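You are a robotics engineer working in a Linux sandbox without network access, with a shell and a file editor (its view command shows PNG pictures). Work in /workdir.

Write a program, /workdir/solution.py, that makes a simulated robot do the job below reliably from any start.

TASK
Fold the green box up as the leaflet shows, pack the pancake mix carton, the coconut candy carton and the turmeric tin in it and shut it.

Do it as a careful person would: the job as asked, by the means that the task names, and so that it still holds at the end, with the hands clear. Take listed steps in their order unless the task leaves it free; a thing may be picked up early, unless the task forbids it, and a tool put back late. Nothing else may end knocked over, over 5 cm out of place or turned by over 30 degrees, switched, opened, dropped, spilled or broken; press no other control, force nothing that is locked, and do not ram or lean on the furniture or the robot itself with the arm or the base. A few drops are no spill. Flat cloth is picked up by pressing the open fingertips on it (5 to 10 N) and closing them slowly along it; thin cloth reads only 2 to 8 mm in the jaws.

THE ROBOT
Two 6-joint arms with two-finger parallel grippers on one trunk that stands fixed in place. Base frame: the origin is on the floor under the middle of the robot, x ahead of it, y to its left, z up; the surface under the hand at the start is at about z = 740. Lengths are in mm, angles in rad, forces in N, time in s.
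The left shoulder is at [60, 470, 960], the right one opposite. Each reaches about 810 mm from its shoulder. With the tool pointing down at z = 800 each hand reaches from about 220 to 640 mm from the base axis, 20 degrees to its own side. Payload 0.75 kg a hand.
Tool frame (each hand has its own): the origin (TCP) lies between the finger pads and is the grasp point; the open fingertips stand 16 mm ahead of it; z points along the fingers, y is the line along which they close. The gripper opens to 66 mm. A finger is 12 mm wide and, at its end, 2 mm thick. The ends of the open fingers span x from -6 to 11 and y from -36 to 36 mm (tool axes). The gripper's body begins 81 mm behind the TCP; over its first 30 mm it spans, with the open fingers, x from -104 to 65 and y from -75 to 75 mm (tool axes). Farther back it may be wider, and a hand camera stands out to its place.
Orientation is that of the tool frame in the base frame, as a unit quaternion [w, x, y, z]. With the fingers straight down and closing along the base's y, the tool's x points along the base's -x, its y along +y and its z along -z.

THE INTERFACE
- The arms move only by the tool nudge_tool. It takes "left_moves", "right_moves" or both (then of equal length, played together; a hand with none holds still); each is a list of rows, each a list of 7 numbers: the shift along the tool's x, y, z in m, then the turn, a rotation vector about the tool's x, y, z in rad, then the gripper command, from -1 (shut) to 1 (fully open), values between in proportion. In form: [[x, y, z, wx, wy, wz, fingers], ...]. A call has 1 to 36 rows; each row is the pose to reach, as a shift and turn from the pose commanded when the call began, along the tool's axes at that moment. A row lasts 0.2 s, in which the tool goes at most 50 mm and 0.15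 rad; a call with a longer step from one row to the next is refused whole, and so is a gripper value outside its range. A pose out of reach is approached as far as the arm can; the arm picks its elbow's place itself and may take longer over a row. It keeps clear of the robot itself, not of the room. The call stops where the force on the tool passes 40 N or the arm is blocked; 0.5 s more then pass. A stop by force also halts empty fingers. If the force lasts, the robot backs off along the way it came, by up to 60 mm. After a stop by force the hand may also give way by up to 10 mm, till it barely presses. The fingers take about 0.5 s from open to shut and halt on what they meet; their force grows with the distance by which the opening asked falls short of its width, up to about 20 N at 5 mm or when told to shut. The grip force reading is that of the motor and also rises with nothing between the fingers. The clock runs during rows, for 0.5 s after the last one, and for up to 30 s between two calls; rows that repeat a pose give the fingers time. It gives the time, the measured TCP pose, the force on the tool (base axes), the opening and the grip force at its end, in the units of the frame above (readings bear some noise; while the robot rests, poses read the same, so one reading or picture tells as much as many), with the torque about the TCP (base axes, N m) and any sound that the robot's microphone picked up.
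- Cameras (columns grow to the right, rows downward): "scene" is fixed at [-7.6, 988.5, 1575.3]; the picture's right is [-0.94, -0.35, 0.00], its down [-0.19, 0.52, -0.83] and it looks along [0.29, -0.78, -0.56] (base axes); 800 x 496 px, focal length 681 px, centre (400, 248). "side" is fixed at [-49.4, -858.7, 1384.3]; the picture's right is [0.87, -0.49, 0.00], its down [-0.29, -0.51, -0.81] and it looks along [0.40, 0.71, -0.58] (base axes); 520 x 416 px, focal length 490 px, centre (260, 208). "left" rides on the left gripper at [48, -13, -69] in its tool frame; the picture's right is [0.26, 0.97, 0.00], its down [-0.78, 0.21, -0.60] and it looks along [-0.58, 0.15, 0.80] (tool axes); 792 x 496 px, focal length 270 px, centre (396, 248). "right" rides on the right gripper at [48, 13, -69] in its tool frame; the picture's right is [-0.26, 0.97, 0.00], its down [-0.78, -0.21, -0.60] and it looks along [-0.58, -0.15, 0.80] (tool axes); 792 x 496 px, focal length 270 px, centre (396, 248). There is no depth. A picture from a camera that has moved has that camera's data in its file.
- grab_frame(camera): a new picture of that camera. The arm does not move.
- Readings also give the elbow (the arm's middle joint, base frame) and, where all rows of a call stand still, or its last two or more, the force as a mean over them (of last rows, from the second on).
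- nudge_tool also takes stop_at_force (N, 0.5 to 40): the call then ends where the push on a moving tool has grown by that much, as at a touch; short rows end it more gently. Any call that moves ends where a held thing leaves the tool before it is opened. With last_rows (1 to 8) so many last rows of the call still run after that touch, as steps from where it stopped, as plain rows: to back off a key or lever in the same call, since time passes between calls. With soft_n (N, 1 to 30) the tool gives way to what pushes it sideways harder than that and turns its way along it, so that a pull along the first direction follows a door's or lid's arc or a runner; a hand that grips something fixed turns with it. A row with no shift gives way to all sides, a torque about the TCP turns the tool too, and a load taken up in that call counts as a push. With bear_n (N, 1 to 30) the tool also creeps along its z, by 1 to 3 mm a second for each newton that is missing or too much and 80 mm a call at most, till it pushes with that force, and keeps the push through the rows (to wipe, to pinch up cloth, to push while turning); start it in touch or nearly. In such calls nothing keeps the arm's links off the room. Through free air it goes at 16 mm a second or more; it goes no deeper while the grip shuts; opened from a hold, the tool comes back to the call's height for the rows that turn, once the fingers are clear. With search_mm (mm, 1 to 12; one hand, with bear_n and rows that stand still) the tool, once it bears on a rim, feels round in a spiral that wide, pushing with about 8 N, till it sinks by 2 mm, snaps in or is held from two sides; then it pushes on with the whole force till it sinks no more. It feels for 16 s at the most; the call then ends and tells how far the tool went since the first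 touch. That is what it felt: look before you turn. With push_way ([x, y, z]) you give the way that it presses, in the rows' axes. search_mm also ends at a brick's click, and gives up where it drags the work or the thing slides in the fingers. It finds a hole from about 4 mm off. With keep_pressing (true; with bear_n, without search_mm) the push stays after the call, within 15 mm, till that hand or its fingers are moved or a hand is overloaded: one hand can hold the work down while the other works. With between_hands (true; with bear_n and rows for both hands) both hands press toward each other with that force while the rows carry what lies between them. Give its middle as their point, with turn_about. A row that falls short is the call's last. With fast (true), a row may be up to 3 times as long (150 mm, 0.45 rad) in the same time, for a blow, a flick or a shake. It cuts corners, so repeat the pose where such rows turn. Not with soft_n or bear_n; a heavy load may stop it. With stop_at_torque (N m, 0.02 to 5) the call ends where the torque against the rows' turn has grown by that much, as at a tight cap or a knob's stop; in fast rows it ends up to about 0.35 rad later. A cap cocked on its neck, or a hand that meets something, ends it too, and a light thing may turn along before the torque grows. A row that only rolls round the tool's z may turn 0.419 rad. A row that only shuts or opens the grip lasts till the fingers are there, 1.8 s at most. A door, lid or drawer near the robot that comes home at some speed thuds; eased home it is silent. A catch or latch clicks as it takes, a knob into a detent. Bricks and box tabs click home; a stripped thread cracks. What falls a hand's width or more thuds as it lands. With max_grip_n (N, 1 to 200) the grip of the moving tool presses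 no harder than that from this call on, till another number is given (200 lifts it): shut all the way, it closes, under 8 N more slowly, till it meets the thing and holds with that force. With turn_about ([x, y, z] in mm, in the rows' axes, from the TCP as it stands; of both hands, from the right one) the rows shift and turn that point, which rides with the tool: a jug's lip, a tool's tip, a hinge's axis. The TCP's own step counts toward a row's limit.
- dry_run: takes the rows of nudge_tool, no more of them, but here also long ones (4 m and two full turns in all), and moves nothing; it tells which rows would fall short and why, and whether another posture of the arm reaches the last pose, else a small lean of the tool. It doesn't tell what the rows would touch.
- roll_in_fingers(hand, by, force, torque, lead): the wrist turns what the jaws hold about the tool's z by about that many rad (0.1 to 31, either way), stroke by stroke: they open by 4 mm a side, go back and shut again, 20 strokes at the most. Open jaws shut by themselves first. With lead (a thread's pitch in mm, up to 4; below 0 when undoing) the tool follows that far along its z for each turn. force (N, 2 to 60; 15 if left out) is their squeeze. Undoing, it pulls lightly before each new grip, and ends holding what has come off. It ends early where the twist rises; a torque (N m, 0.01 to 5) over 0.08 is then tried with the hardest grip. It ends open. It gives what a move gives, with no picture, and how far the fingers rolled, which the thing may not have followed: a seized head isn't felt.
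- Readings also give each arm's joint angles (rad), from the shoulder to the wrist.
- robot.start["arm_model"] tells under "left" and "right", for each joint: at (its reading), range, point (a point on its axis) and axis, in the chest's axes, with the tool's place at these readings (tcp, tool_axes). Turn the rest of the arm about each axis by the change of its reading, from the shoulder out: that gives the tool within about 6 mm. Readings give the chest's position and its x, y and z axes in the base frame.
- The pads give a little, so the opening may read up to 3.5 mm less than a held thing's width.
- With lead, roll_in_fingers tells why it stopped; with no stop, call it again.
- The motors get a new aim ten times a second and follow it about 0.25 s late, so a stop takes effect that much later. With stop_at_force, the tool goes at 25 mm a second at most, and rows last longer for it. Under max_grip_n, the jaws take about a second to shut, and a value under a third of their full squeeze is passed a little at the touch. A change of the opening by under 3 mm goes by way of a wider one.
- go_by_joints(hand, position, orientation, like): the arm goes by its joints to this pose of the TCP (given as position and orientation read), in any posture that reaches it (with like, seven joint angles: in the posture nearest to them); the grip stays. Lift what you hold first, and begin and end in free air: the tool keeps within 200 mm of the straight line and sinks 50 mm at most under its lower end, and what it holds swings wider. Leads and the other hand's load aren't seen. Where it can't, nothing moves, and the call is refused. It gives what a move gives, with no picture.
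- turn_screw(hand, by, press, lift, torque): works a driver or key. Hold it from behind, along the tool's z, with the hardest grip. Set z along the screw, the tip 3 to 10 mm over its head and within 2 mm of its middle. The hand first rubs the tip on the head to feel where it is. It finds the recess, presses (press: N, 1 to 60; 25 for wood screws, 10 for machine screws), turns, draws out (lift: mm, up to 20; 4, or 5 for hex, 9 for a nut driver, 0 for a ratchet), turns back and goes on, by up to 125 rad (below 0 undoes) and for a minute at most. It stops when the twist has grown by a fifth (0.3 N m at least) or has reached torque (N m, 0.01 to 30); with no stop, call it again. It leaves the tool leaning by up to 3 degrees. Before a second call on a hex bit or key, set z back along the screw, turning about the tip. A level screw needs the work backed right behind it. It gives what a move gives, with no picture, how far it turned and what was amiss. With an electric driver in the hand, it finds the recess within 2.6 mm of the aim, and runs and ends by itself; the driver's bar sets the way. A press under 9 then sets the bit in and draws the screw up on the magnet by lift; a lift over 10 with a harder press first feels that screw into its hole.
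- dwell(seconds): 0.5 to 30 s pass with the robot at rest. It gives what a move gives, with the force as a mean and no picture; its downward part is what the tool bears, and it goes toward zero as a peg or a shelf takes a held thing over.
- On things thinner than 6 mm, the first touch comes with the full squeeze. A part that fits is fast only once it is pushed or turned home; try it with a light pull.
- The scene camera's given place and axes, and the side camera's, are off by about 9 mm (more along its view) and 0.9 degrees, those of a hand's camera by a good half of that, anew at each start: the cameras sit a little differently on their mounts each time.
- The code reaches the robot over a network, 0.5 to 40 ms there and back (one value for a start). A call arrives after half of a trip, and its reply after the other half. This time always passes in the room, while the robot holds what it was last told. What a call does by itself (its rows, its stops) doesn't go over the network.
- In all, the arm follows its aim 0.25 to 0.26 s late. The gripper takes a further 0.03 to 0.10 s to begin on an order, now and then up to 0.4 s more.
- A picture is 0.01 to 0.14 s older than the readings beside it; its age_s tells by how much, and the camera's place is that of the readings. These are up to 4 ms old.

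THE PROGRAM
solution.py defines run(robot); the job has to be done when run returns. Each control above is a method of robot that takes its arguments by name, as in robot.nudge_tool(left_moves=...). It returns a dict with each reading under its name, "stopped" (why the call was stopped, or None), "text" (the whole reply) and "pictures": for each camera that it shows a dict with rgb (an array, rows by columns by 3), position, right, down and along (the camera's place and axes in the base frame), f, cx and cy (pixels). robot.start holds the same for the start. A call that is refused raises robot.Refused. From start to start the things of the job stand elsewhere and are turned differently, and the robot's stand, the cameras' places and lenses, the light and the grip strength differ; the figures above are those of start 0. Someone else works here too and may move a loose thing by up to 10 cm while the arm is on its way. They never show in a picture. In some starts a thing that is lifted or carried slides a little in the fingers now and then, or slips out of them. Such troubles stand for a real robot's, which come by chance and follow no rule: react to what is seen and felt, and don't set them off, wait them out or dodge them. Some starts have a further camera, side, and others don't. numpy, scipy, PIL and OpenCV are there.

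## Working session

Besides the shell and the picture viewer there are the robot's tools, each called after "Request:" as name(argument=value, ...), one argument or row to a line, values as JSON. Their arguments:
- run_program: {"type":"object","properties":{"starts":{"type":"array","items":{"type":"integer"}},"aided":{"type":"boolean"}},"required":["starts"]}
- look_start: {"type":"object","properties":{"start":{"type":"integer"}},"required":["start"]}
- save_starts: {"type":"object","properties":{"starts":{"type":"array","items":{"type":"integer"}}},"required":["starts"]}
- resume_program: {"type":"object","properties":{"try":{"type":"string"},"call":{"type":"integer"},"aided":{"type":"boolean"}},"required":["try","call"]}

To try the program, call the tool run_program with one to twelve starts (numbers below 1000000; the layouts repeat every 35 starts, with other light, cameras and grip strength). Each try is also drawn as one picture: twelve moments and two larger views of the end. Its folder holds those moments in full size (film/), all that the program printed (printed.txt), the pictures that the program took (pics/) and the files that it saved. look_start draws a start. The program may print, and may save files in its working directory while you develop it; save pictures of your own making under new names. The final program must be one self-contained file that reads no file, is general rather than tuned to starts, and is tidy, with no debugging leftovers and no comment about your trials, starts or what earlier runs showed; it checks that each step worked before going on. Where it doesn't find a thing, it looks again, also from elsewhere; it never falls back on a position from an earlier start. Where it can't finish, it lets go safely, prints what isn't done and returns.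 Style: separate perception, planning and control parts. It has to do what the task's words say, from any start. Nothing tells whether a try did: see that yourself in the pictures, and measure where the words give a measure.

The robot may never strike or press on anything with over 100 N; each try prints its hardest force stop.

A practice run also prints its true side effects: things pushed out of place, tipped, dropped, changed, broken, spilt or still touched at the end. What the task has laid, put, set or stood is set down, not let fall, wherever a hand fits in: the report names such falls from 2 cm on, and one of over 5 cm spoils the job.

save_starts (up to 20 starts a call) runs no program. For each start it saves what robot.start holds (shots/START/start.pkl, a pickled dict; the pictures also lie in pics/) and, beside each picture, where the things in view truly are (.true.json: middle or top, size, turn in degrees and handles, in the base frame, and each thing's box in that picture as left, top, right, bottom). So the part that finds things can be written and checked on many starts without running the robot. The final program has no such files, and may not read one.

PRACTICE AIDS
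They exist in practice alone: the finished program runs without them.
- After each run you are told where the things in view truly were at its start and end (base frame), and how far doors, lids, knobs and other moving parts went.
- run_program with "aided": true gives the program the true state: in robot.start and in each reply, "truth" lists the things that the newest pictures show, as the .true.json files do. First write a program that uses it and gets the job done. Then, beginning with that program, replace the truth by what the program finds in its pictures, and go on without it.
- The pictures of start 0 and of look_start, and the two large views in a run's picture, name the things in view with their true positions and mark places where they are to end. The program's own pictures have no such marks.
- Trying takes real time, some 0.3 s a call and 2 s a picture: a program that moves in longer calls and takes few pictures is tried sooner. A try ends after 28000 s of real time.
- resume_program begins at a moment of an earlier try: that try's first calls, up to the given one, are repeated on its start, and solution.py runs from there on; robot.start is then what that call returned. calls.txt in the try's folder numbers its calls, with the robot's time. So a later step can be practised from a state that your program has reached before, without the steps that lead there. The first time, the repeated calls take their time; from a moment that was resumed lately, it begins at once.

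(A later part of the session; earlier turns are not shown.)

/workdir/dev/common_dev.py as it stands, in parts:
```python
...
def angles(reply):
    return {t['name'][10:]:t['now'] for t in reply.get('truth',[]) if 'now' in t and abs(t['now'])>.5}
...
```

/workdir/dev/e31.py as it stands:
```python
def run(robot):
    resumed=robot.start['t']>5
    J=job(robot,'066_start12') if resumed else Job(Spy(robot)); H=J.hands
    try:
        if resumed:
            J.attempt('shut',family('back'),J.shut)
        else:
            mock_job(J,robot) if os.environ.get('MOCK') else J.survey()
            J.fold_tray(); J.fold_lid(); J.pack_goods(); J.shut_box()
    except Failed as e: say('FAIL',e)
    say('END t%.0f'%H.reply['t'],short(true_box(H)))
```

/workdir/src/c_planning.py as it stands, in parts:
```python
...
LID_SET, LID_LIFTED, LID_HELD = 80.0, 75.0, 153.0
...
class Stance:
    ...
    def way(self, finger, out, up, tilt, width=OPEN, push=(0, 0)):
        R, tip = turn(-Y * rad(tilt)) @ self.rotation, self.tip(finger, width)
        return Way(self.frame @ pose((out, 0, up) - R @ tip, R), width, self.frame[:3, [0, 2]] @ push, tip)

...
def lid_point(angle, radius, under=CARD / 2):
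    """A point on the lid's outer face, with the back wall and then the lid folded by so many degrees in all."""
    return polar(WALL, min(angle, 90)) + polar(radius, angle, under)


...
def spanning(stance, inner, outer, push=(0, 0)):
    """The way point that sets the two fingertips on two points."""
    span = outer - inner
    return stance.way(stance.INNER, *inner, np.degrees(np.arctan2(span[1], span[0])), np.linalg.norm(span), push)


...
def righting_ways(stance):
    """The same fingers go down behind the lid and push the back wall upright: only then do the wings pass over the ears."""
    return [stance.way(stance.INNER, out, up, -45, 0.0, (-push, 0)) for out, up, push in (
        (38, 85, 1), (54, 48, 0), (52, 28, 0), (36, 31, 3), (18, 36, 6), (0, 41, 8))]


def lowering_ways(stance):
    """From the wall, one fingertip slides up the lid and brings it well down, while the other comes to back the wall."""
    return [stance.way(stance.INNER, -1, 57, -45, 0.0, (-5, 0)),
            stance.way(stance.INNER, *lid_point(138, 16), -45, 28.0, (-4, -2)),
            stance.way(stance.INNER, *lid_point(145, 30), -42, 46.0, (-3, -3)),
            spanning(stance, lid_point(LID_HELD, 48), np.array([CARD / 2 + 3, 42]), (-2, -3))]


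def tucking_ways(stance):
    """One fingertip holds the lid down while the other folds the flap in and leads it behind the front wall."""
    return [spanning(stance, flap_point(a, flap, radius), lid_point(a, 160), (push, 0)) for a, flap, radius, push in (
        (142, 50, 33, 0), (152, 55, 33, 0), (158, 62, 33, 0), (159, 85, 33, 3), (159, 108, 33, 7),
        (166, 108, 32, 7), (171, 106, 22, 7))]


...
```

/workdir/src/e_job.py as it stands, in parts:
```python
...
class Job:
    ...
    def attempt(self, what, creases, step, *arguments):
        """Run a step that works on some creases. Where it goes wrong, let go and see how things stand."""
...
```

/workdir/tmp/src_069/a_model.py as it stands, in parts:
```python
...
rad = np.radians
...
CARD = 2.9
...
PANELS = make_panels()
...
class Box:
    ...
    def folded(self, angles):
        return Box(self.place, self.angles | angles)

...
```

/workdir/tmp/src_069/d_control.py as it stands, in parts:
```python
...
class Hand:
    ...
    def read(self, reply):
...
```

```bash
cd /workdir; cat runs/070_start12/log.txt | cut -c1-220 | tail -70
```

```text
resumed at 1008.70_386.7_-383.0.pkl off 0.50
  plan raising the lid 5.1
  plan raising the lid 0.0
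  plan holding the box 0.4
== lid 10 -1 0 -1 [ 35. -25.  27.] [ 0.1  -0.14 -0.98]
  misfit 0.121
  SEE k1  [-1.3 -0. ] -0.1 lid 6:+2
pinched w1.7 [0, 4, 53, 98, 100] [388.  32.] -180 {'left': [[-120.0, 26.0], [-120.0, 26.0]], 'right': [[242.0, 23.0], [244.0, 22.0]]} [[1.0, 18.0], [-1.0, 0.0]]
lifted w1.7 [61, 21, 36, 98, 100] [387.  30.] 179 {'left': [[-120.0, 26.0], [-120.0, 26.0]], 'right': [[44.0, 241.0], [46.0, 242.0]]} [[0.0, 18.0], [4.0, -9.0]]
  misfit 0.024
  SEE k2 BAD [-3.3 -4.4] -1.1 back 23:-16 lid 13:+17 ~flap 47:+11 ~fw 100:-100
rest [23, 13, 47, 98, 100] [388.  30.] -180 {'left': [[-121.0, 26.0], [-121.0, 26.0]], 'right': [[160.0, 222.0], [200.0, 223.0]]} [[0.0, 18.0], [1.0, -2.0]]
pushed [47, 42, 48, 98, 100] [388.  30.] -180 {'left': [[-121.0, 26.0], [-121.0, 26.0]], 'right': [[41.0, 150.0], [41.0, 150.0]]} [[0.0, 18.0], [3.0, 1.0]]
  plan tucking the flap in 1.6
backstop [48, 42, 48, 98, 100] [387.  31.] -180 {'left': [[-199.0, 39.0], [-199.0, 39.0]], 'right': [[40.0, 151.0], [40.0, 151.0]]} [[0.0, -1.0], [1.0, 1.0]]
righting [47, 45, 48, 98, 100] [388.  29.] -180 {'left': [[-196.0, 37.0], [-196.0, 37.0]], 'right': [[37.0, 85.0], [37.0, 85.0]]} [[-4.0, 1.0], [2.0, 2.0]]
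righting [43, 37, 48, 98, 100] [388.  28.] -180 {'left': [[-196.0, 37.0], [-196.0, 37.0]], 'right': [[51.0, 48.0], [51.0, 48.0]]} [[-3.0, 2.0], [0.0, 2.0]]
righting [42, 37, 48, 98, 100] [388.  28.] -180 {'left': [[-196.0, 37.0], [-196.0, 37.0]], 'right': [[50.0, 29.0], [50.0, 29.0]]} [[-4.0, 2.0], [2.0, 2.0]]
righting [50, 36, 48, 98, 100] [388.  27.] 179 {'left': [[-196.0, 37.0], [-196.0, 37.0]], 'right': [[32.0, 33.0], [32.0, 33.0]]} [[-4.0, 1.0], [5.0, 4.0]]
righting [73, 23, 48, 98, 100] [388.  27.] -180 {'left': [[-196.0, 38.0], [-196.0, 38.0]], 'right': [[13.0, 38.0], [13.0, 38.0]]} [[-4.0, 1.0], [6.0, 2.0]]
righting [90, 23, 48, 98, 100] [390.  27.] -180 {'left': [[-196.0, 37.0], [-196.0, 37.0]], 'right': [[-0.0, 41.0], [-0.0, 41.0]]} [[-11.0, 5.0], [14.0, 3.0]]
righting [90, 23, 48, 98, 100] [389.  27.] 179 {'left': [[-197.0, 37.0], [-197.0, 37.0]], 'right': [[-1.0, 50.0], [-1.0, 50.0]]} [[-9.0, 1.0], [8.0, -4.0]]
righting [91, 23, 48, 98, 100] [393.  29.] -180 {'left': [[-199.0, 37.0], [-199.0, 37.0]], 'right': [[-3.0, 59.0], [16.0, 40.0]]} [[-13.0, 6.0], [13.0, 1.0]]
righting [91, 23, 48, 98, 100] [395.  32.] -180 {'left': [[-198.0, 36.0], [-198.0, 36.0]], 'right': [[-3.0, 57.0], [30.0, 29.0]]} [[-16.0, 7.0], [19.0, -1.0]]
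righting [91, 23, 48, 98, 100] [401.  38.] -178 {'left': [[-199.0, 36.0], [-199.0, 36.0]], 'right': [[-3.0, 61.0], [41.0, 31.0]]} [[-23.0, 10.0], [30.0, 3.0]]
left [87, 27, 48, 98, 100] [385.  68.] -180 {'left': [[-215.0, 37.0], [-215.0, 37.0]], 'right': [[-2.0, 70.0], [44.0, 37.0]]} [[2.0, -3.0], [4.0, 0.0]]
  misfit 0.072
  SEE k3 BAD [-1.1  0.8] -0.7 lid 27:+9 flap 48:-15 ~fw 100:-100
tuck [84, 33, 114, 98, 100] [386.  70.] -180 {'left': [[-177.0, 163.0], [-126.0, 156.0]], 'right': [[-2.0, 71.0], [44.0, 37.0]]} [[2.0, 1.0], [3.0, 1.0]]
tuck [79, 48, 109, 98, 100] [386.  70.] -180 {'left': [[-192.0, 126.0], [-140.0, 130.0]], 'right': [[-2.0, 71.0], [44.0, 37.0]]} [[3.0, 1.0], [2.0, 1.0]]
tuck [78, 51, 97, 98, 100] [386.  70.] -180 {'left': [[-196.0, 103.0], [-147.0, 116.0]], 'right': [[-2.0, 71.0], [44.0, 37.0]]} [[2.0, -1.0], [2.0, 1.0]]
tuck [81, 45, 64, 98, 100] [386.  70.] -180 {'left': [[-184.0, 90.0], [-146.0, 112.0]], 'right': [[-3.0, 71.0], [44.0, 37.0]]} [[2.0, -1.0], [2.0, 2.0]]
tuck [81, 44, 64, 98, 100] [386.  70.] -180 {'left': [[-167.0, 89.0], [-142.0, 116.0]], 'right': [[-3.0, 71.0], [44.0, 38.0]]} [[1.0, 1.0], [1.0, 1.0]]
tuck [81, 44, 64, 98, 100] [386.  70.] -180 {'left': [[-169.0, 70.0], [-147.0, 98.0]], 'right': [[-3.0, 71.0], [44.0, 38.0]]} [[0.0, 1.0], [1.0, 1.0]]
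tuck [81, 44, 64, 98, 100] [386.  70.] -180 {'left': [[-172.0, 63.0], [-150.0, 83.0]], 'right': [[-3.0, 71.0], [44.0, 38.0]]} [[-1.0, -2.0], [2.0, 1.0]]
shut [82, 41, 64, 98, 100] [386.  70.] -180 {'left': [[-228.0, 71.0], [-163.0, 80.0]], 'right': [[-3.0, 71.0], [43.0, 38.0]]} [[-2.0, 1.0], [2.0, 3.0]]
shut [82, 41, 64, 98, 100] [386.  70.] -180 {'left': [[-229.0, 57.0], [-164.0, 66.0]], 'right': [[-3.0, 71.0], [43.0, 38.0]]} [[1.0, 2.0], [1.0, 2.0]]
shut [82, 41, 64, 98, 100] [386.  70.] -180 {'left': [[-234.0, 37.0], [-169.0, 45.0]], 'right': [[-3.0, 71.0], [43.0, 38.0]]} [[-0.0, 1.0], [0.0, 2.0]]
shut [82, 41, 64, 98, 100] [386.  70.] -180 {'left': [[-236.0, 30.0], [-171.0, 38.0]], 'right': [[-3.0, 71.0], [43.0, 38.0]]} [[-1.0, 1.0], [0.0, 3.0]]
end [74, 31, 64, 98, 100] [386.  73.] -180 {'left': [[-228.0, 90.0], [-163.0, 99.0]], 'right': [[1.0, 116.0], [48.0, 82.0]]} [[-0.0, -3.0], [0.0, -2.0]]
  misfit 0.071
  SEE k4 BAD [-1.2  4.6] -1.0 back 42:+46 lid 19:+72 ~flap 63:+27 ~fw 100:-100
STATE t1113 [386.  73.] -180 {'front': 90, 'top': 90, 'inner': 89, 'back': 42, 'lid': 19, 'flap': 90, 'ns': 89, 'nbe': 90, 'nw': 98, 'fs': 89, 'fbe': 89}
END t1113 front=90 top=90 inner=89 back=42 lid=19 flap=63 ns=89 nbe=90 nw=98 fs=89 fbe=89 fw=100
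```

```bash
cd /workdir; python3 - <<'E'
p='src/c_planning.py'; s=open(p).read()
a=s.index("def lowering_ways"); b=s.index("def tucking_ways")
s=s[:a]+'''def lowering_ways(stance):
    """From the wall, one fingertip slides up the lid and brings it well down, while the other comes to back the wall."""
    ways = [stance.way(stance.INNER, out, up, -45, width, push) for out, up, width, push in (
        (7, 47, 0.0, (-2, 1)), (6, 62, 0.0, (-2, 2)), (-5, 80, 10.0, (-2, 1)), (-23, 93, 36.0, (-2, 0)), (-38, 87, 52.0, (-2, -2)))]
    return ways + [spanning(stance, lid_point(LID_HELD, 49), np.array([CARD / 2 + 4, 42]), (-2, -4))]


'''+s[b:]
s=s.replace("(18, 36, 6), (0, 41, 8))]","(18, 36, 5), (1, 41, 6))]")
open(p,'w').write(s)
p='dev/e31.py'; s=open(p).read()
s=s.replace("            J.attempt('shut'","            J.box=J.box.folded({n:rad(99 if 'wing' in n else 90) for n in PANELS if n not in('floor','back','lid','flap') and J.box.angles[n]==0})\n            J.attempt('shut'")
open(p,'w').write(s)
E
tools/build.sh dev/common_dev.py dev/e31.py; grep -n "" runs/070_start12/calls.txt | sed -n 1,3p; tail -n +655 runs/070_start12/calls.txt | cut -c1-70 | head -60
```

```text
1:1 0.1 s grab_frame
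2:2 0.2 s grab_frame
3:3 2.1 s nudge_tool
655 1008.6 s grab_frame
656 1008.6 s grab_frame
657 1008.7 s grab_frame
658 1008.7 s grab_frame
659 1008.9 s grab_frame
660 1008.9 s grab_frame
661 1009.0 s grab_frame
662 1009.0 s grab_frame
663 1009.1 s grab_frame
664 1009.1 s grab_frame
665 1009.9 s nudge_tool
666 1014.0 s nudge_tool
667 1015.3 s nudge_tool
668 1016.7 s nudge_tool
669 1016.7 s grab_frame
670 1016.8 s grab_frame
671 1016.8 s grab_frame
672 1020.1 s nudge_tool
673 1021.4 s nudge_tool
674 1022.8 s nudge_tool
675 1022.8 s grab_frame
676 1028.0 s nudge_tool
677 1031.5 s dwell
678 1031.5 s grab_frame
679 1035.9 s nudge_tool
680 1035.9 s grab_frame
681 1036.0 s grab_frame
682 1036.0 s grab_frame
683 1038.2 s grab_frame
684 1042.3 s nudge_tool
685 1047.3 s nudge_tool
686 1047.3 s grab_frame
687 1049.7 s nudge_tool
688 1053.1 s nudge_tool
689 1054.4 s nudge_tool
690 1055.2 s nudge_tool
691 1055.9 s nudge_tool
692 1056.7 s nudge_tool
693 1056.8 s grab_frame
694 1059.1 s nudge_tool
695 1059.2 s grab_frame
696 1060.9 s nudge_tool
697 1061.0 s grab_frame
698 1062.1 s nudge_tool
699 1062.1 s grab_frame
700 1063.3 s nudge_tool
701 1063.3 s grab_frame
702 1064.5 s nudge_tool
703 1064.5 s grab_frame
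704 1065.7 s nudge_tool
705 1065.7 s grab_frame
706 1066.9 s nudge_tool
707 1066.9 s grab_frame
708 1068.2 s nudge_tool
709 1068.2 s grab_frame
710 1069.4 s nudge_tool
711 1069.5 s grab_frame
712 1070.4 s nudge_tool
713 1070.5 s grab_frame
714 1073.0 s dwell
```

Request:
resume_program(
  try="068_start12",
  call=658,
  aided=true,
)

```text
start 12: the program ran to its end; ended at 1113 s after 98 calls; force stops 0; side effects: none; picture: runs/071_start12/film.png
truly, at the start (base frame, mm): green box middle [459.0, 78.0, 741.0], turned -175.0 degrees; pancake mix carton middle [408.0, -432.0, 752.0], turned -172.0 degrees; green box inside top [459.0, 76.0, 743.0], turned -175.0 degrees; coconut candy carton middle [631.0, 349.0, 750.0], turned -27.0 degrees; turmeric tin middle [300.0, 374.0, 751.0], turned -114.0 degrees; green box right back ear middle [353.0, -55.0, 741.0], turned to 0.0 degrees (shut 90.0, open 0.0); green box right lid wing middle [374.0, -176.0, 741.0], turned to 0.0 degrees (shut 90.0, open 0.0); green box back wall middle [470.0, -45.0, 741.0], turned to -0.0 degrees (shut 90.0, open 0.0); green box right front ear middle [330.0, 189.0, 741.0], turned to -0.0 degrees (shut 90.0, open 0.0); green box right side middle [341.0, 67.0, 741.0], turned to 0.0 degrees (shut 90.0, open 0.0); green box lid middle [481.0, -162.0, 741.0], turned to 0.0 degrees (shut 90.0, open 0.0); green box inner wall middle [441.0, 260.0, 741.0], turned to -0.0 degrees (shut 90.0, open 0.0); green box wall top middle [444.0, 230.0, 741.0], turned to -0.0 degrees (shut 90.0, open 0.0); green box front wall middle [447.0, 201.0, 741.0], turned to -0.0 degrees (shut 90.0, open 0.0); green box lid flap middle [492.0, -275.0, 741.0], turned to 0.0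 degrees (shut 90.0, open 0.0); green box left back ear middle [588.0, -33.0, 741.0], turned to 0.0 degrees (shut 90.0, open 0.0)
truly, at the end (base frame, mm): green box middle [386.0, 30.0, 741.0], turned 179.0 degrees; green box inside top [386.0, 29.0, 743.0], turned 179.0 degrees; green box wall top middle [388.0, 124.0, 795.0], turned to 89.8 degrees (shut 90.0, open 0.0); green box front wall middle [388.0, 127.0, 768.0], turned to 89.5 degrees (shut 90.0, open 0.0); green box inner wall middle [388.0, 120.0, 768.0], turned to 89.4 degrees (shut 90.0, open 0.0); green box back wall middle [384.0, -66.0, 768.0], turned to 89.7 degrees (shut 90.0, open 0.0); green box lid middle [386.0, 25.0, 791.0], turned to 92.4 degrees (shut 90.0, open 0.0); green box right side middle [295.0, 32.0, 768.0], turned to 89.5 degrees (shut 90.0, open 0.0); green box left side middle [478.0, 29.0, 768.0], turned to 89.5 degrees (shut 90.0, open 0.0)
truly, parts that move: green box right back ear turns from 90 (shut) to 0 (open) degrees: 0 at the start, 0 to 93.4 on the way, 89.6 at the end; green box right lid wing turns from 90 (shut) to 0 (open) degrees: 0 at the start, 0 to 97.9 on the way, 97.8 at the end; green box back wall turns from 90 (shut) to 0 (open) degrees: -0 at the start, -0 to 90.6 on the way, 89.7 at the end; green box right front ear turns from 90 (shut) to 0 (open) degrees: -0 at the start, -0 to -0 on the way, -0 at the end; green box right side turns from 90 (shut) to 0 (open) degrees: 0 at the start, 0 to 89.5 on the way, 89.5 at the end; green box lid turns from 90 (shut) to 0 (open) degrees: 0 at the start, 0 to 92.4 on the way, 92.4 at the end; green box inner wall turns from 90 (shut) to 0 (open) degrees: -0 at the start, -0 to 89.4 on the way, 89.4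 at the end; green box wall top turns from 90 (shut) to 0 (open) degrees: -0 at the start, -0 to 90.4 on the way, 89.8 at the end
END t1113 front=90 top=90 inner=89 back=90 lid=92 flap=88 ns=90 nbe=90 nw=98 fs=90 fbe=90 fw=100
```

```bash
cd /workdir; cat runs/071_start12/log.txt | cut -c1-220 | tail -42
```

```text
== lid 10 -1 0 -1 [ 35. -25.  27.] [ 0.1  -0.14 -0.98]
  misfit 0.005
  SEE k1  [-0.6 -0.8] -0.1 lid 6:+1 ~nfe 0:+90 ~ffe 0:+90 ~fw 0:+99
pinched w1.7 [0, 3, 53, 98, 100] [388.  32.] -180 {'left': [[-120.0, 26.0], [-120.0, 26.0]], 'right': [[243.0, 23.0], [244.0, 22.0]]} [[1.0, 19.0], [-1.0, 1.0]]
lifted w1.7 [60, 22, 36, 98, 100] [387.  31.] 179 {'left': [[-119.0, 26.0], [-119.0, 26.0]], 'right': [[45.0, 242.0], [46.0, 242.0]]} [[1.0, 17.0], [4.0, -8.0]]
  misfit 0.020
  SEE k2 BAD [-1.8 -2.3] 0.1 back 23:-13 lid 16:+15 ~flap 47:+11 ~nfe 0:+90 ~ffe 0:+90
rest [23, 16, 47, 98, 100] [387.  31.] -180 {'left': [[-120.0, 26.0], [-120.0, 26.0]], 'right': [[159.0, 222.0], [199.0, 222.0]]} [[1.0, 18.0], [0.0, -3.0]]
pushed [46, 43, 47, 98, 100] [387.  31.] -180 {'left': [[-120.0, 26.0], [-120.0, 26.0]], 'right': [[41.0, 151.0], [41.0, 151.0]]} [[0.0, 19.0], [2.0, 1.0]]
  plan tucking the flap in 1.5
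backstop [47, 43, 47, 98, 100] [387.  31.] -180 {'left': [[-200.0, 39.0], [-200.0, 39.0]], 'right': [[39.0, 152.0], [39.0, 152.0]]} [[-2.0, 1.0], [2.0, -0.0]]
righting [43, 50, 48, 98, 100] [387.  30.] -180 {'left': [[-196.0, 38.0], [-196.0, 38.0]], 'right': [[38.0, 86.0], [38.0, 86.0]]} [[-3.0, 1.0], [-0.0, 2.0]]
righting [42, 39, 48, 98, 100] [387.  29.] -180 {'left': [[-197.0, 37.0], [-197.0, 37.0]], 'right': [[50.0, 49.0], [50.0, 49.0]]} [[-3.0, 3.0], [0.0, 2.0]]
righting [42, 38, 48, 98, 100] [387.  29.] -180 {'left': [[-196.0, 37.0], [-196.0, 37.0]], 'right': [[50.0, 29.0], [50.0, 29.0]]} [[-2.0, 2.0], [3.0, 2.0]]
righting [49, 37, 48, 98, 100] [388.  28.] -180 {'left': [[-196.0, 38.0], [-196.0, 38.0]], 'right': [[33.0, 33.0], [33.0, 33.0]]} [[-4.0, 2.0], [5.0, 2.0]]
righting [69, 23, 48, 98, 100] [388.  28.] -180 {'left': [[-196.0, 38.0], [-196.0, 38.0]], 'right': [[16.0, 37.0], [16.0, 37.0]]} [[-4.0, 3.0], [6.0, 2.0]]
righting [90, 23, 48, 98, 100] [388.  28.] -180 {'left': [[-196.0, 38.0], [-196.0, 38.0]], 'right': [[1.0, 41.0], [1.0, 41.0]]} [[-7.0, 3.0], [11.0, 2.0]]
righting [89, 24, 48, 98, 100] [386.  28.] 178 {'left': [[-195.0, 38.0], [-195.0, 38.0]], 'right': [[3.0, 44.0], [3.0, 44.0]]} [[-3.0, 2.0], [-1.0, -2.0]]
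righting [86, 27, 48, 98, 100] [386.  27.] 179 {'left': [[-196.0, 38.0], [-196.0, 38.0]], 'right': [[2.0, 60.0], [2.0, 60.0]]} [[-3.0, 1.0], [-0.0, -3.0]]
righting [86, 33, 48, 98, 100] [386.  27.] 179 {'left': [[-196.0, 38.0], [-196.0, 38.0]], 'right': [[-8.0, 78.0], [-2.0, 72.0]]} [[-3.0, 2.0], [2.0, -2.0]]
righting [90, 38, 48, 98, 100] [386.  27.] 179 {'left': [[-196.0, 37.0], [-196.0, 37.0]], 'right': [[-27.0, 92.0], [-2.0, 67.0]]} [[-2.0, 1.0], [3.0, 1.0]]
righting [91, 44, 48, 98, 100] [387.  28.] 179 {'left': [[-196.0, 37.0], [-196.0, 37.0]], 'right': [[-39.0, 93.0], [-3.0, 56.0]]} [[-5.0, 2.0], [12.0, 10.0]]
righting [91, 53, 48, 98, 100] [387.  29.] 179 {'left': [[-195.0, 37.0], [-195.0, 37.0]], 'right': [[-49.0, 91.0], [-2.0, 56.0]]} [[-3.0, 2.0], [4.0, 15.0]]
left [91, 53, 48, 98, 100] [388.  29.] 179 {'left': [[-255.0, 37.0], [-255.0, 37.0]], 'right': [[-49.0, 91.0], [-3.0, 56.0]]} [[2.0, -2.0], [4.0, 14.0]]
  misfit 0.013
  SEE k3  [1.3 0.1] -0.4 lid 53:+2 flap 48:+0 ~nfe 0:+90 ~ffe 0:+90
tuck [91, 53, 48, 98, 100] [388.  29.] 179 {'left': [[-179.0, 159.0], [-128.0, 151.0]], 'right': [[-50.0, 91.0], [-3.0, 56.0]]} [[6.0, 0.0], [3.0, 14.0]]
tuck [90, 62, 55, 98, 100] [388.  29.] 179 {'left': [[-193.0, 125.0], [-141.0, 129.0]], 'right': [[-50.0, 91.0], [-4.0, 56.0]]} [[4.0, -0.0], [1.0, 14.0]]
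tuck [90, 68, 60, 98, 100] [387.  29.] 179 {'left': [[-197.0, 102.0], [-149.0, 114.0]], 'right': [[-50.0, 91.0], [-4.0, 56.0]]} [[3.0, -0.0], [1.0, 13.0]]
tuck [90, 69, 86, 98, 100] [387.  30.] 179 {'left': [[-186.0, 90.0], [-148.0, 112.0]], 'right': [[-49.0, 91.0], [-3.0, 56.0]]} [[1.0, -1.0], [4.0, 15.0]]
tuck [90, 68, 113, 98, 100] [387.  30.] 179 {'left': [[-171.0, 88.0], [-146.0, 114.0]], 'right': [[-49.0, 91.0], [-3.0, 56.0]]} [[-3.0, 2.0], [3.0, 15.0]]
tuck [90, 74, 116, 98, 100] [387.  30.] 179 {'left': [[-171.0, 69.0], [-150.0, 97.0]], 'right': [[-49.0, 91.0], [-3.0, 56.0]]} [[-1.0, 3.0], [2.0, 14.0]]
tuck [90, 78, 119, 98, 100] [388.  30.] 179 {'left': [[-173.0, 65.0], [-152.0, 85.0]], 'right': [[-49.0, 90.0], [-3.0, 56.0]]} [[-2.0, -1.0], [2.0, 14.0]]
shut [90, 80, 96, 98, 100] [388.  30.] 179 {'left': [[-225.0, 74.0], [-162.0, 84.0]], 'right': [[-49.0, 90.0], [-3.0, 56.0]]} [[-1.0, 1.0], [0.0, 14.0]]
shut [90, 87, 93, 98, 100] [388.  30.] 179 {'left': [[-230.0, 55.0], [-166.0, 64.0]], 'right': [[-50.0, 90.0], [-3.0, 55.0]]} [[1.0, 2.0], [1.0, 13.0]]
shut [90, 92, 88, 98, 100] [388.  30.] 179 {'left': [[-231.0, 40.0], [-168.0, 49.0]], 'right': [[-50.0, 90.0], [-3.0, 55.0]]} [[-2.0, 11.0], [1.0, 12.0]]
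shut [90, 92, 88, 98, 100] [388.  30.] 179 {'left': [[-231.0, 40.0], [-168.0, 49.0]], 'right': [[-50.0, 90.0], [-3.0, 55.0]]} [[-1.0, 21.0], [2.0, 14.0]]
end [90, 92, 88, 98, 100] [387.  29.] 179 {'left': [[-230.0, 91.0], [-167.0, 100.0]], 'right': [[-45.0, 117.0], [4.0, 83.0]]} [[-0.0, -3.0], [1.0, -2.0]]
  misfit 0.009
  SEE k4  [-2.2  0.4] -1.0 back 90:+2 lid 92:-5 ~nfe 0:+90 ~ffe 0:+90
STATE t1113 [390.  29.] 178 {'front': 90, 'top': 90, 'inner': 89, 'back': 92, 'lid': 88, 'flap': 90, 'ns': 89, 'nfe': 90, 'nbe': 90, 'nw': 98, 'fs': 89, 'ffe': 90, 'fbe': 89, 'fw': 99}
END t1113 front=90 top=90 inner=89 back=90 lid=92 flap=88 ns=90 nbe=90 nw=98 fs=90 fbe=90 fw=100
```

View /workdir/runs/071_start12/film.png

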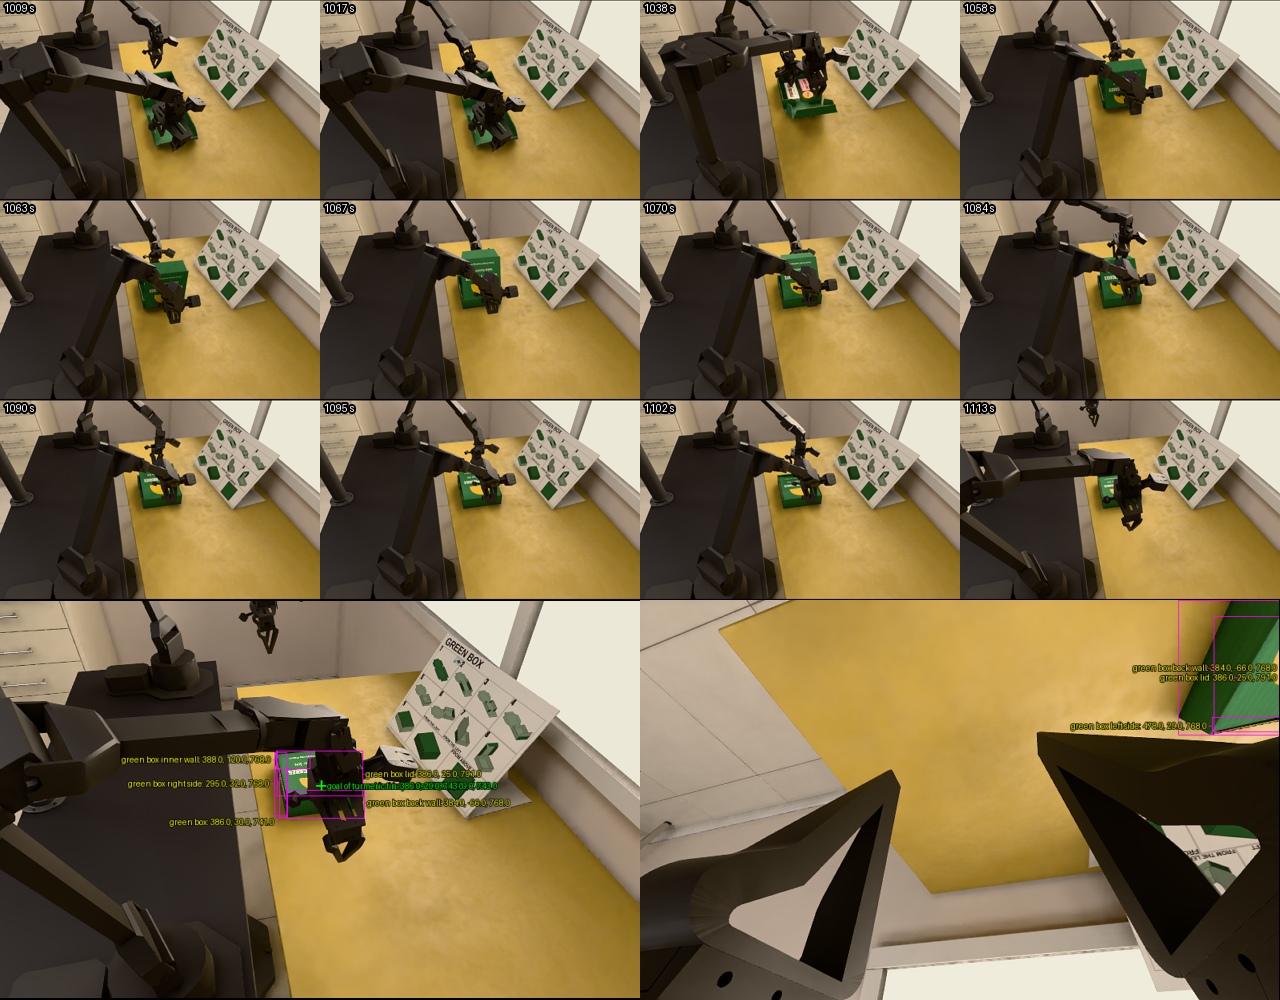

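```bash
cd /workdir; cp -r src tmp/src_071; cat src/b_perception.py
```

```text
# =====================================================================================
# PERCEPTION
# =====================================================================================

CELL = 4.0
EDGE_WORTH, PRIOR = 30.0, 200.0
GRID = np.stack(np.meshgrid(np.arange(120, 1000, CELL), np.arange(-700, 700, CELL), indexing="ij"), axis=-1)


def ramp(values, low, high):
    return np.clip((values - low) / (high - low), 0, 1)


class View:
    """One picture. A hand's picture knows its joint readings, a fixed camera's may know its true pose."""

    def __init__(self, picture, calibration=None, q=None, mount=None):
        self.calibration, self.q, self.mounted = calibration, q, mount is not None
        self.f, self.centre = picture["f"], np.array([picture["cx"], picture["cy"]]) - 0.5
        self.given = pose(picture["position"], np.array([picture[k] for k in ("right", "down", "along")]).T)
        if self.mounted:
            self.given = mount
        self.rgb = np.asarray(picture["rgb"])
        smooth = cv2.GaussianBlur(self.rgb.astype(np.float32), (0, 0), 0.7) + 3
        self.red, self.bright, self.greenness, self.yellowness = (image.astype(np.float16) for image in (
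            smooth[..., 0], smooth.max(axis=2), np.log(smooth[..., 1] / smooth[..., 0]), np.log(smooth[..., 1] / smooth[..., 2])))
        self.slack = np.zeros(6)
        self.update()

    def update(self):
        """Work the camera's pose out anew from the calibration and this picture's own slack."""
        if self.calibration:
            q = self.q + self.calibration.error(self.q) + self.slack
            self.camera = self.calibration.arm.tool(q) @ self.calibration.camera_in_tool()
        else:
            self.camera = pose(self.given[:3, 3] + self.slack[:3], turn(self.slack[3:]) @ self.given[:3, :3])

    def slack_spread(self):
        if self.calibration:
            return np.array([.002, .002, .003, .004, .004, .005])
        return np.repeat((1.5, 0.0015) if self.mounted else (8.0, 0.012), 3)

    def slack_twists(self):
        """How each slack value moves the camera, as rows of a turn and a shift of the origin."""
        if not self.calibration:
            return np.array([np.r_[0, 0, 0, e] for e in np.eye(3)]
                            + [np.r_[e, np.cross(self.camera[:3, 3], e)] for e in np.eye(3)])
        arm = self.calibration.arm
        elbow, wrist, axes, _ = arm.links(self.q + self.calibration.error(self.q))
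        return np.c_[axes, np.cross([arm.shoulder, arm.shoulder, elbow, wrist, wrist, wrist], axes)]

    def calibration_twists(self):
        joints = self.slack_twists()
        axes = self.calibration.tool(self.q)[:3, :3].T
        return np.vstack([joints, joints * self.calibration.arm.weight_torques(self.q)[:, None],
                          np.c_[np.zeros((3, 3)), axes], np.c_[axes, np.cross(self.camera[:3, 3], axes)]])

    def local(self, points):
        return (np.asarray(points, float) - self.camera[:3, 3]) @ self.camera[:3, :3]

    def project(self, points):
        p = self.local(points)
        return self.centre + self.f * p[..., :2] / np.maximum(p[..., 2:], 5.0)

    def on_plane(self, pixels, z):
        rays = np.c_[(np.asarray(pixels, float) - self.centre) / self.f, np.ones(len(pixels))] @ self.camera[:3, :3].T
        return self.camera[:3, 3] + rays * ((z - self.camera[2, 3]) / np.minimum(rays[:, 2:], -1e-3))

    @staticmethod
    def sample(image, pixels):
        """An image's values between its pixels; not a number outside it."""
        inside = np.all((pixels >= 0) & (pixels < np.array(image.shape[::-1]) - 1), axis=-1)
        (u, a), (v, b) = (np.divmod(np.where(inside, pixels[..., k], 0), 1) for k in (0, 1))
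        u, v = u.astype(int), v.astype(int)
        rows = [(1 - a) * image[v + k, u] + a * image[v + k, u + 1] for k in (0, 1)]
        return np.where(inside, (1 - b) * rows[0] + b * rows[1], np.nan)

    def fill(self, mask, corners, value=1):
        """Draw a flat polygon into a mask, cut off where it passes behind the camera."""
        p, kept = self.local(corners), []
        for a, b in zip(p, np.roll(p, -1, axis=0)):
            if a[2] > 10:
                kept.append(a)
            if (a[2] > 10) != (b[2] > 10):
                kept.append(a + (b - a) * (10 - a[2]) / (b[2] - a[2]))
        if len(kept) > 2:
            kept = np.array(kept)
            pixels = self.centre + self.f * kept[:, :2] / kept[:, 2:]
            cv2.fillPoly(mask, [np.round(pixels * 8).astype(np.int32)], value, shift=3)

    @cached_property
    def kinds(self):
        """How much each pixel looks like each thing, from 0 to 1, with colours judged against the table's."""
        green, yellow, bright = (image.astype(np.float32) for image in (self.greenness, self.yellowness, self.bright))
        lit = ramp(bright, 45, 70)
        plain = (yellow > 0.3) & (np.abs(green + 0.2) < 0.22) & (lit > 0.9)
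        usual = [np.median(image[plain]) if plain.any() else value for image, value in ((green, -0.17), (yellow, 0.8))]
        plain &= (np.abs(green - usual[0]) < 0.08) & (np.abs(yellow / usual[1] - 1) < 0.4)

        def around(image):
            small = cv2.resize(image.astype(np.float32), None, fx=0.125, fy=0.125, interpolation=cv2.INTER_AREA)
            return cv2.resize(cv2.GaussianBlur(small, (0, 0), 6), image.shape[::-1])

        table = [(around(image * plain) + 0.02 * value) / (around(plain) + 0.02) for image, value in zip((green, yellow), usual)]
        hue, depth = green - table[0], yellow / table[1]
        odd = ramp(np.hypot(hue / 0.045, (depth - 1) / 0.35), 0.7, 1.4)
        pale, reddish = ramp(depth, 0.55, 0.35), ramp(green, -0.13, -0.2)
        kinds = {"card": ramp(green, 0.08, 0.2) * ramp(bright, 25, 45),
                 "table": (1 - odd) * lit,
                 "white": pale * (1 - reddish) * ramp(green, 0.1, 0.04) * ramp(bright / np.median(bright[plain]) if plain.any() else lit, 0.45, 0.7),
                 "pink": ramp(depth, 0.45, 0.3) * reddish * lit,
                 "orange": odd * ramp(depth, 0.3, 0.45) * ramp(hue, 0.03, 0.0) * lit}
        return {kind: mask.astype(np.float16) for kind, mask in kinds.items()}

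    @cached_property
    def greens(self):
        """1 on the card, -1 on what is plainly behind it, and 0 on the arms."""
        return self.kinds["card"] - np.maximum(self.kinds["table"], self.kinds["white"])

    def steps(self, pixels, outward):
        """How plainly a face of the card ends at some pixels, against the table, a cut edge or another face."""
        inner, outer = ([self.sample(image, pixels + s * outward) for image in (self.greenness, self.bright, self.yellowness)] for s in (-1, 1))
        step = ramp(np.abs(inner[0] - outer[0]) + 0.8 * np.abs(np.log(inner[1] / outer[1])), 0.06, 0.3)
        beyond = np.maximum(ramp(outer[0], 0.08, 0.2) * ramp(outer[1], 25, 45), ramp(outer[2], 0.2, 0.4) * ramp(outer[1], 40, 60))
        return np.nan_to_num(step * beyond * ramp(inner[0], 0.08, 0.2) * ramp(inner[1], 20, 35))

    def from_above(self, height):
        """Each kind's mask as it would lie on the grid, were all that is seen so high above the table."""
        points = np.dstack([GRID, np.full(GRID.shape[:2], TABLE_Z + height)])
        pixels = np.where(self.local(points)[..., 2:] > 40, self.project(points), -9).astype(np.float32)
        return {kind: cv2.remap(mask.astype(np.float32), pixels, None, cv2.INTER_LINEAR) for kind, mask in self.kinds.items()}

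    def silhouette(self, box):
        mask = np.zeros(self.red.shape, np.uint8)
        for name, frame in box.frames().items():
            self.fill(mask, apply(frame, PANELS[name].corners + Z * CARD / 2))
        return mask


def find_edges(view, box, reach, ignored=()):
    """Match the box's outline with steps from green to table within reach pixels of it.

    Gives the outline's points, their panels, the normals in the picture and the offsets along them.
    """
    names = list(PANELS)
    frames = box.frames()
    low = np.vstack([apply(frames[n], PANELS[n].edge_points) for n in names])
    normal = np.vstack([PANELS[n].edge_normals @ frames[n][:3, :3].T for n in names])
    up = np.vstack([np.tile(frames[n][:3, 2], (len(PANELS[n].edge_points), 1)) for n in names])
    owner = np.concatenate([[i] * len(PANELS[n].edge_points) for i, n in enumerate(names)])
    along = view.project(low + np.cross(up, normal)) - view.project(low)
    across = np.c_[along[:, 1], -along[:, 0]] / (np.linalg.norm(along, axis=1, keepdims=True) + 1e-9)
    across *= np.sign(np.sum(across * (view.project(low + normal) - view.project(low)), axis=1))[:, None]
    outer = np.sum(across * (view.project(low + CARD * up) - view.project(low)), axis=1) > 0
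    points = low + CARD * up * outer[:, None]
    pixels = view.project(points)
    covered = view.silhouette(box).astype(np.float32)
    keep = (view.local(points)[:, 2] > 40) & (view.sample(covered, pixels + 2.5 * across) < 0.3)
    keep &= (view.sample(covered, pixels + 5 * across) < 0.3) & ~np.isin(names, ignored)[owner]
    points, owner, across, pixels = points[keep], owner[keep], across[keep], pixels[keep]
    steps = np.arange(-reach - 3, reach + 3.01, 0.5)
    line = pixels[:, None] + steps[None, :, None] * across[:, None]
    red, green, yellow = (view.sample(image, line) for image in (view.red, view.greenness, view.yellowness))
    fitting = (green[:, :-12] > 0.15) & (green[:, 12:] < 0.05) & (yellow[:, 12:] > 0.2)
    rise = np.nan_to_num(np.where(fitting, red[:, 7:-5] - red[:, 5:-7], 0))
    best = np.clip((rise * (1 - 0.4 * np.abs(steps[6:-6]) / reach)).argmax(axis=1), 1, rise.shape[1] - 2)
    a, b, c = (rise[np.arange(len(best)), best + k] for k in (-1, 0, 1))
    found = (a > 0) & (c > 0) & (b > 5)
    offset = steps[6:-6][best] + np.clip(0.25 * (a - c) / np.minimum(a - 2 * b + c, -1e-6), -0.5, 0.5)
    return points[found], owner[found], across[found], offset[found]


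def fit_box(views, guess, creases=None, shift=5.0, reaches=(12, 8, 5, 3, 3), calibrations=(), ignored=()):
    """Fit the box's place, the given creases (name: spread) and calibrations to the pictures.

    Gives the box, the number of outline points that agree, and how uncertain each crease stays.
    """
    creases = creases or {}
    first_own = 3 + len(creases)
    first_slack = first_own + 18 * len(calibrations)
    spread = np.concatenate([[shift, shift, shift / 150], list(creases.values())]
                            + [c.SPREAD for c in calibrations] + [v.slack_spread() for v in views])
    x = np.concatenate([np.zeros(first_own)] + [c.values for c in calibrations] + [v.slack for v in views])
    moved = np.array([[Box.hangs_on(name, crease) for crease in creases] for name in PANELS], bool)
    box = guess
    for reach in reaches:
        frames, rows, offsets = box.frames(), [], []
        own = [np.r_[0, 0, 0, X], np.r_[0, 0, 0, Y], np.r_[Z, np.cross(box.place[:3, 3], Z)]]
        for name in creases:
            axis = frames[name][:3, :3] @ PANELS[name].axis
            own.append(np.r_[axis, np.cross(apply(frames[name], PANELS[name].pivot), axis)])
        for i, view in enumerate(views):
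            view.update()
            points, owner, across, offset = find_edges(view, box, max(reach // 3, 3) if view.mounted else reach, ignored)
            p = view.local(points)
            pull = (np.c_[across, -np.sum(across * p[:, :2], axis=1) / p[:, 2]] * view.f / p[:, 2:]) @ view.camera[:3, :3].T
            wrench = np.c_[np.cross(points, pull), pull]
            J = np.zeros((len(points), len(x)))
            J[:, :first_own] = wrench @ np.array(own).T
            J[:, 3:first_own] *= moved[owner]
            if view.calibration in calibrations:
                k = first_own + 18 * calibrations.index(view.calibration)
                J[:, k:k + 18] = -wrench @ view.calibration_twists().T
            J[:, first_slack + 6 * i:first_slack + 6 * i + 6] = -wrench @ view.slack_twists().T
            rows.append(J)
            offsets.append(offset)
        J, offset = np.vstack(rows), np.concatenate(offsets)
        step = np.zeros(len(x))
        for scale in np.array([0.5, 0.3, 0.2, 0.15]) * reach:
            weight = 1 / (1 + ((offset - J @ step) / scale) ** 2) / max(1.5, scale) ** 2
            information = J.T @ (J * weight[:, None]) + np.diag(spread**-2.0)
            step = np.linalg.solve(information, J.T @ (weight * offset) - x / spread**2)
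        x = x + step
        place = on_table(*(guess.place[:2, 3] + x[:2]), yaw_of(guess.place) + x[2])
        box = Box(place, guess.angles | {n: guess.angles[n] + x[3 + k] for k, n in enumerate(creases)})
        for k, calibration in enumerate(calibrations):
            calibration.values = x[first_own + 18 * k:first_own + 18 * k + 18]
        for i, view in enumerate(views):
            view.slack = x[first_slack + 6 * i:first_slack + 6 * i + 6]
            view.update()
    doubt = np.sqrt(np.diag(np.linalg.inv(information)))
    agreeing = int(np.sum(np.abs(offset - J @ step) < 1.0))
    return box, agreeing, dict(zip(["x", "y", "yaw", *creases], doubt))


def crossings(view, points, frames):
    """Whether some panels, given with their frames, hide each point, and whether they lie behind it."""
    hidden, backed = np.zeros((2, *points.shape[:-1]), bool)
    for name, frame in frames.items():
        eye, rays = apply(inverse(frame), view.camera[:3, 3]), (points - view.camera[:3, 3]) @ frame[:3, :3]
        share = (CARD / 2 - eye[2]) / (rays[..., 2] + 1e-9)
        hit = (share > 0) & PANELS[name].holds(eye + share[..., None] * rays)
        hidden |= hit & (share < 0.985)
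        backed |= hit
    return hidden, backed


def crease_evidence(view, box, crease, names, angles, blur):
    """How well a picture bears out each of some angles of a crease, judged by the named panels that hang on it.

    Their faces should cover green that nothing else explains, and their cut edges lie on steps within blur mm.
    """
    frames, panel = box.frames(), PANELS[crease]
    still = {n: T for n, T in frames.items() if not Box.hangs_on(n, crease)}
    motions = np.array([frames[crease] @ about(panel.pivot, panel.axis * (a - box.angles[crease])) @ inverse(frames[crease]) for a in angles])
    eye, score = view.camera[:3, 3], np.zeros(len(angles))
    for name in names:
        T = motions @ frames[name]
        turned, up = T[:, :3, :3].transpose(0, 2, 1), T[:, None, :3, 2]
        face = PANELS[name].face_points @ turned + T[:, None, :3, 3]
        rays, depth = face - eye, view.local(face)[..., 2]
        facing = np.abs(np.sum(rays * up, axis=2)) / np.linalg.norm(rays, axis=2)
        green = np.nan_to_num(view.sample(view.greens, view.project(face)))
        score += 49 * np.sum(green * facing * (depth > 40) * ~crossings(view, face, still)[1], axis=1)

        points, normals = CUT_EDGES[name]
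        edge, normals = (points + Z * CARD / 2) @ turned + T[:, None, :3, 3], normals @ turned
        edge += up * CARD / 2 * np.sign(np.sum((eye - edge) * up, axis=2, keepdims=True))
        pixels, depth = view.project(edge), view.local(edge)[..., 2]
        along = view.project(edge + np.cross(up, normals)) - pixels
        length = np.linalg.norm(along, axis=2) + 1e-9
        across = along[..., ::-1] * (1, -1) / length[..., None]
        across *= np.sign(np.sum(across * (view.project(edge + normals) - pixels), axis=2, keepdims=True))
        scale = view.f / np.maximum(depth, 40)
        offsets = np.linspace(-1, 1, 7)[:, None, None]
        line = pixels + (offsets * (blur * scale + 0.7))[..., None] * across
        step = view.steps(line, across * (1 + 0.25 * scale[..., None])) * (1 - 0.5 * offsets**2)
        plain = np.abs(np.nan_to_num(view.sample(view.greens, line))).mean(axis=0)
        seen = (depth > 40) & ~crossings(view, edge, still)[0]
        score += EDGE_WORTH * np.sum((step.max(axis=0) - 0.35 * plain) * np.minimum(length / scale, 1) * seen, axis=1)
        score -= 300 * np.maximum(TABLE_Z - 2 - edge[..., 2].min(axis=1), 0)
    return score


def search_creases(views, box, creases):
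    """The box with some creases, each given with the lowest and highest degrees, as the pictures show them."""
    def scores(box, crease, names, angles, blur):
        away = np.minimum(np.abs(angles - expected.angles[crease]) / rad(25), 1)
        return sum(crease_evidence(view, box, crease, names, angles, blur) for view in views) - PRIOR * away

    def search(box, pending):
        if not pending:
            return box
        crease, below = pending[0], [n for n in pending[1:] if Box.hangs_on(n, pending[0])]
        own = [n for n in family(crease) if not any(Box.hangs_on(n, b) for b in below)]
        step = 1.0 if crease in ("back", "lid") else 3.0
        angles = rad(np.arange(creases[crease][0], creases[crease][1] + 0.1, step))
        likely = np.argsort(-scores(box, crease, own, angles, 2.5))[:8 if below else 2]
        options = [search(box.folded({crease: angles[k]}), below) for k in likely]
        fine = rad(np.linspace(-step, step, 7))
        results = [scores(option, crease, family(crease), option.angles[crease] + fine, 1.5) for option in options]
        option, result = max(zip(options, results), key=lambda pair: pair[1].max())
        angle = option.angles[crease] + np.average(fine, weights=np.exp((result - result.max()) / 60))
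        return search(option.folded({crease: angle}), [n for n in pending[1:] if n not in below])

    expected = box
    return search(box, [name for name in PANELS if name in creases])


def misfit(views, box):
    """How much of the box's silhouette the pictures show as bare table."""
    table = card = 1e-3
    for view in views:
        inside = cv2.erode(view.silhouette(box), np.ones((5, 5), np.uint8)) > 0
        weight = 12 if view.mounted else 1
        table += weight * view.kinds["table"][inside].sum(dtype=float)
        card += weight * view.kinds["card"][inside].sum(dtype=float)
    return table / (table + card)


def search_place(views, box):
    """The box slid and turned till its silhouette covers the most green."""
    def moved(values):
        return Box(on_table(*(box.place[:2, 3] + values[:2]), yaw_of(box.place) + values[2] / 200), box.angles)

    def cost(values):
        return -sum(view.greens[view.silhouette(moved(values)) > 0].sum(dtype=float) * (12 if view.mounted else 1) for view in views)

    simplex = np.vstack([np.zeros(3), 40 * np.eye(3)])
    return moved(minimize(cost, simplex[0], method="Nelder-Mead", options={"initial_simplex": simplex, "xatol": 2, "fatol": 1e9}).x)


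def track_box(views, guess, creases, shift):
    """The box near a guess, of which the given creases may be anywhere within their ranges of degrees."""
    loose = [name for crease in creases for name in family(crease)]
    box, _, _ = fit_box(views, guess, shift=shift, reaches=(3 * shift, 2 * shift, 9, 5, 3), ignored=loose)
    if creases:
        box = search_creases(views, box, creases)
        box, _, _ = fit_box(views, box, dict.fromkeys(creases, rad(2)), shift=3, reaches=(8, 5, 3))
    return box


def stencil(outlines, yaw, reach):
    """Flat outlines, turned about their origin, on a patch of the grid that reaches so far to each side."""
    half = int(reach / CELL)
    patch = np.zeros((2 * half + 1,) * 2, np.uint8)
    for outline in outlines:
        cells = (np.asarray(outline, float)[:, :2] @ turn(Z * yaw)[:2, :2].T / CELL + half)[:, ::-1]
        cv2.fillPoly(patch, [np.round(cells * 8).astype(np.int32)], 1, shift=3)
    return patch.astype(np.float32)


def rectangle(x0, x1, y0, y1):
    return [(x0, y0), (x1, y0), (x1, y1), (x0, y1)]


def best_match(layers, yaws, reach):
    """Where some outlines, each laid on its own map, cover the most. Gives the mean cover and the place."""
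    best = (-np.inf, None)
    for yaw in yaws:
        score = 0
        for outlines, image in layers:
            patch = stencil(outlines, yaw, reach)
            score = score + cv2.filter2D(image, -1, patch / patch.sum(), borderType=cv2.BORDER_CONSTANT)
        cell = np.unravel_index(score.argmax(), score.shape)
        if score[cell] > best[0]:
            best = (score[cell], on_table(*GRID[cell], yaw))
    return best


def overview(views, height=0.0):
    """On the grid, the share of each kind among all that the pictures show there."""
    seen = Counter()
    for view in views:
        seen.update(view.from_above(height))
    return {kind: share / (sum(seen.values()) + 0.3) for kind, share in seen.items()}


def find_blank(views):
    """The flat blank's rough place, or None."""
    outlines = [panel.corners for panel in PANELS.values()]
    seen = overview(views)
    layers = [(outlines, seen["card"] - seen["table"])]
    _, place = best_match(layers, rad(np.arange(104, 257, 8)), 390)
    cover, place = best_match(layers, yaw_of(place) + rad(np.arange(-6, 7, 1.5)), 390)
    return place if cover > 0.4 else None


def find_table_edge(views):
    """How near to the robot the table is seen to come."""
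    share = overview(views)["table"][:, np.abs(GRID[0, :, 1]) < 550]
    enough = np.percentile(share, 75, axis=1) > 0.5
    return GRID[np.argmax(np.convolve(enough, np.ones(5))[4:] == 5), 0, 0]


def find_leaflet(views):
    """The middle of the leaflet's foot, with x pointing away from the robot, or None."""
    white, table = map(overview(views).get, ("white", "table"))
    layers = [([rectangle(0, 20, -210, 210)], white - table), ([rectangle(-20, 0, -210, 210)], table - white),
              ([rectangle(-4, 12, s * 214, s * 250) for s in (1, -1)], table - white)]
    cover, place = best_match(layers, rad(np.arange(-45, 46, 3)), 260)
    return place if cover > 1.2 else None


def find_table(views):
    """The cells of the grid that belong to the table, with those under the things on it."""
    seen = (sum(map(overview(views).get, ("table", "card"))) > 0.4).astype(np.uint8)
    seen = cv2.morphologyEx(seen, cv2.MORPH_OPEN, np.ones((3, 3), np.uint8))
    return cv2.morphologyEx(seen, cv2.MORPH_CLOSE, cv2.getStructuringElement(cv2.MORPH_ELLIPSE, (31, 31))) > 0


def find_good(views, name, cells):
    """A good's rough place on some cells of the grid, or None."""
    good = GOODS[name]
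    seen = overview(views, 0.8 * good.size[2])
    own, table = seen[good.kind] * cells, seen["table"] + seen["card"]
    x, y = good.size[:2] / 2 + 10
    rim = [rectangle(s * x, s * (x + 14), -y, y) for s in (1, -1)] + [rectangle(-x, x, s * y, s * (y + 14)) for s in (1, -1)]
    layers = [([good.foot], 2 * own - table), (rim, 0.7 * table - 1.5 * own)]
    cover, place = best_match(layers, [0.0] if good.round else rad(np.arange(0, 180, 7.5)), 100)
    print("  found", name[:7], round(cover, 2), np.round(place[:2, 3]))  # DEBUG
    return place if cover > 1.0 else None


def fit_good(views, name, guess, height=0.0):
    """A good's place from its outline in the pictures, and how sharply that outline shows, from 0 to 1."""
    good = GOODS[name]
    corners = np.vstack([good.foot + Z * height, good.foot + Z * (height + good.size[2])])

    def contrast(values, spread):
        place, steps = on_table(*values[:2], values[2] / 40), []
        for view in views:
            points = apply(place, corners)
            if view.local(points)[:, 2].min() < 30:
                continue
            hull = cv2.convexHull(view.project(points).astype(np.float32))[:, 0]
            sides = np.roll(hull, -1, axis=0) - hull
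            share = np.linspace(0.05, 0.95, 2 if good.round else 10)[:, None, None]
            outward = spread * view.f / np.linalg.norm(view.local(place[:3, 3])) * sides[:, ::-1] * (1, -1)
            outward /= np.linalg.norm(sides, axis=1, keepdims=True) + 1e-6
            step = sum(s * view.sample(view.kinds[good.kind], hull + share * sides - s * k * outward)
                       for s in (1, -1) for k in (0.33, 0.67, 1)) / 3
            steps.append(np.average(np.nan_to_num(step).mean(axis=0), weights=np.linalg.norm(sides, axis=1)))
        return -np.sum(np.square(np.maximum(steps, 0)))

    values = np.array([*guess[:2, 3], 40 * yaw_of(guess)])
    for spread in (16, 7, 3):
        simplex = values + np.vstack([np.zeros(3), spread * 0.7 * np.eye(3)])
        result = minimize(contrast, values, (spread,), "Nelder-Mead", options={"initial_simplex": simplex, "xatol": 0.2, "fatol": 1e-3})
        values = result.x
    return pose(Z * height) @ on_table(*values[:2], values[2] / 40), np.sqrt(-result.fun / len(views))
```

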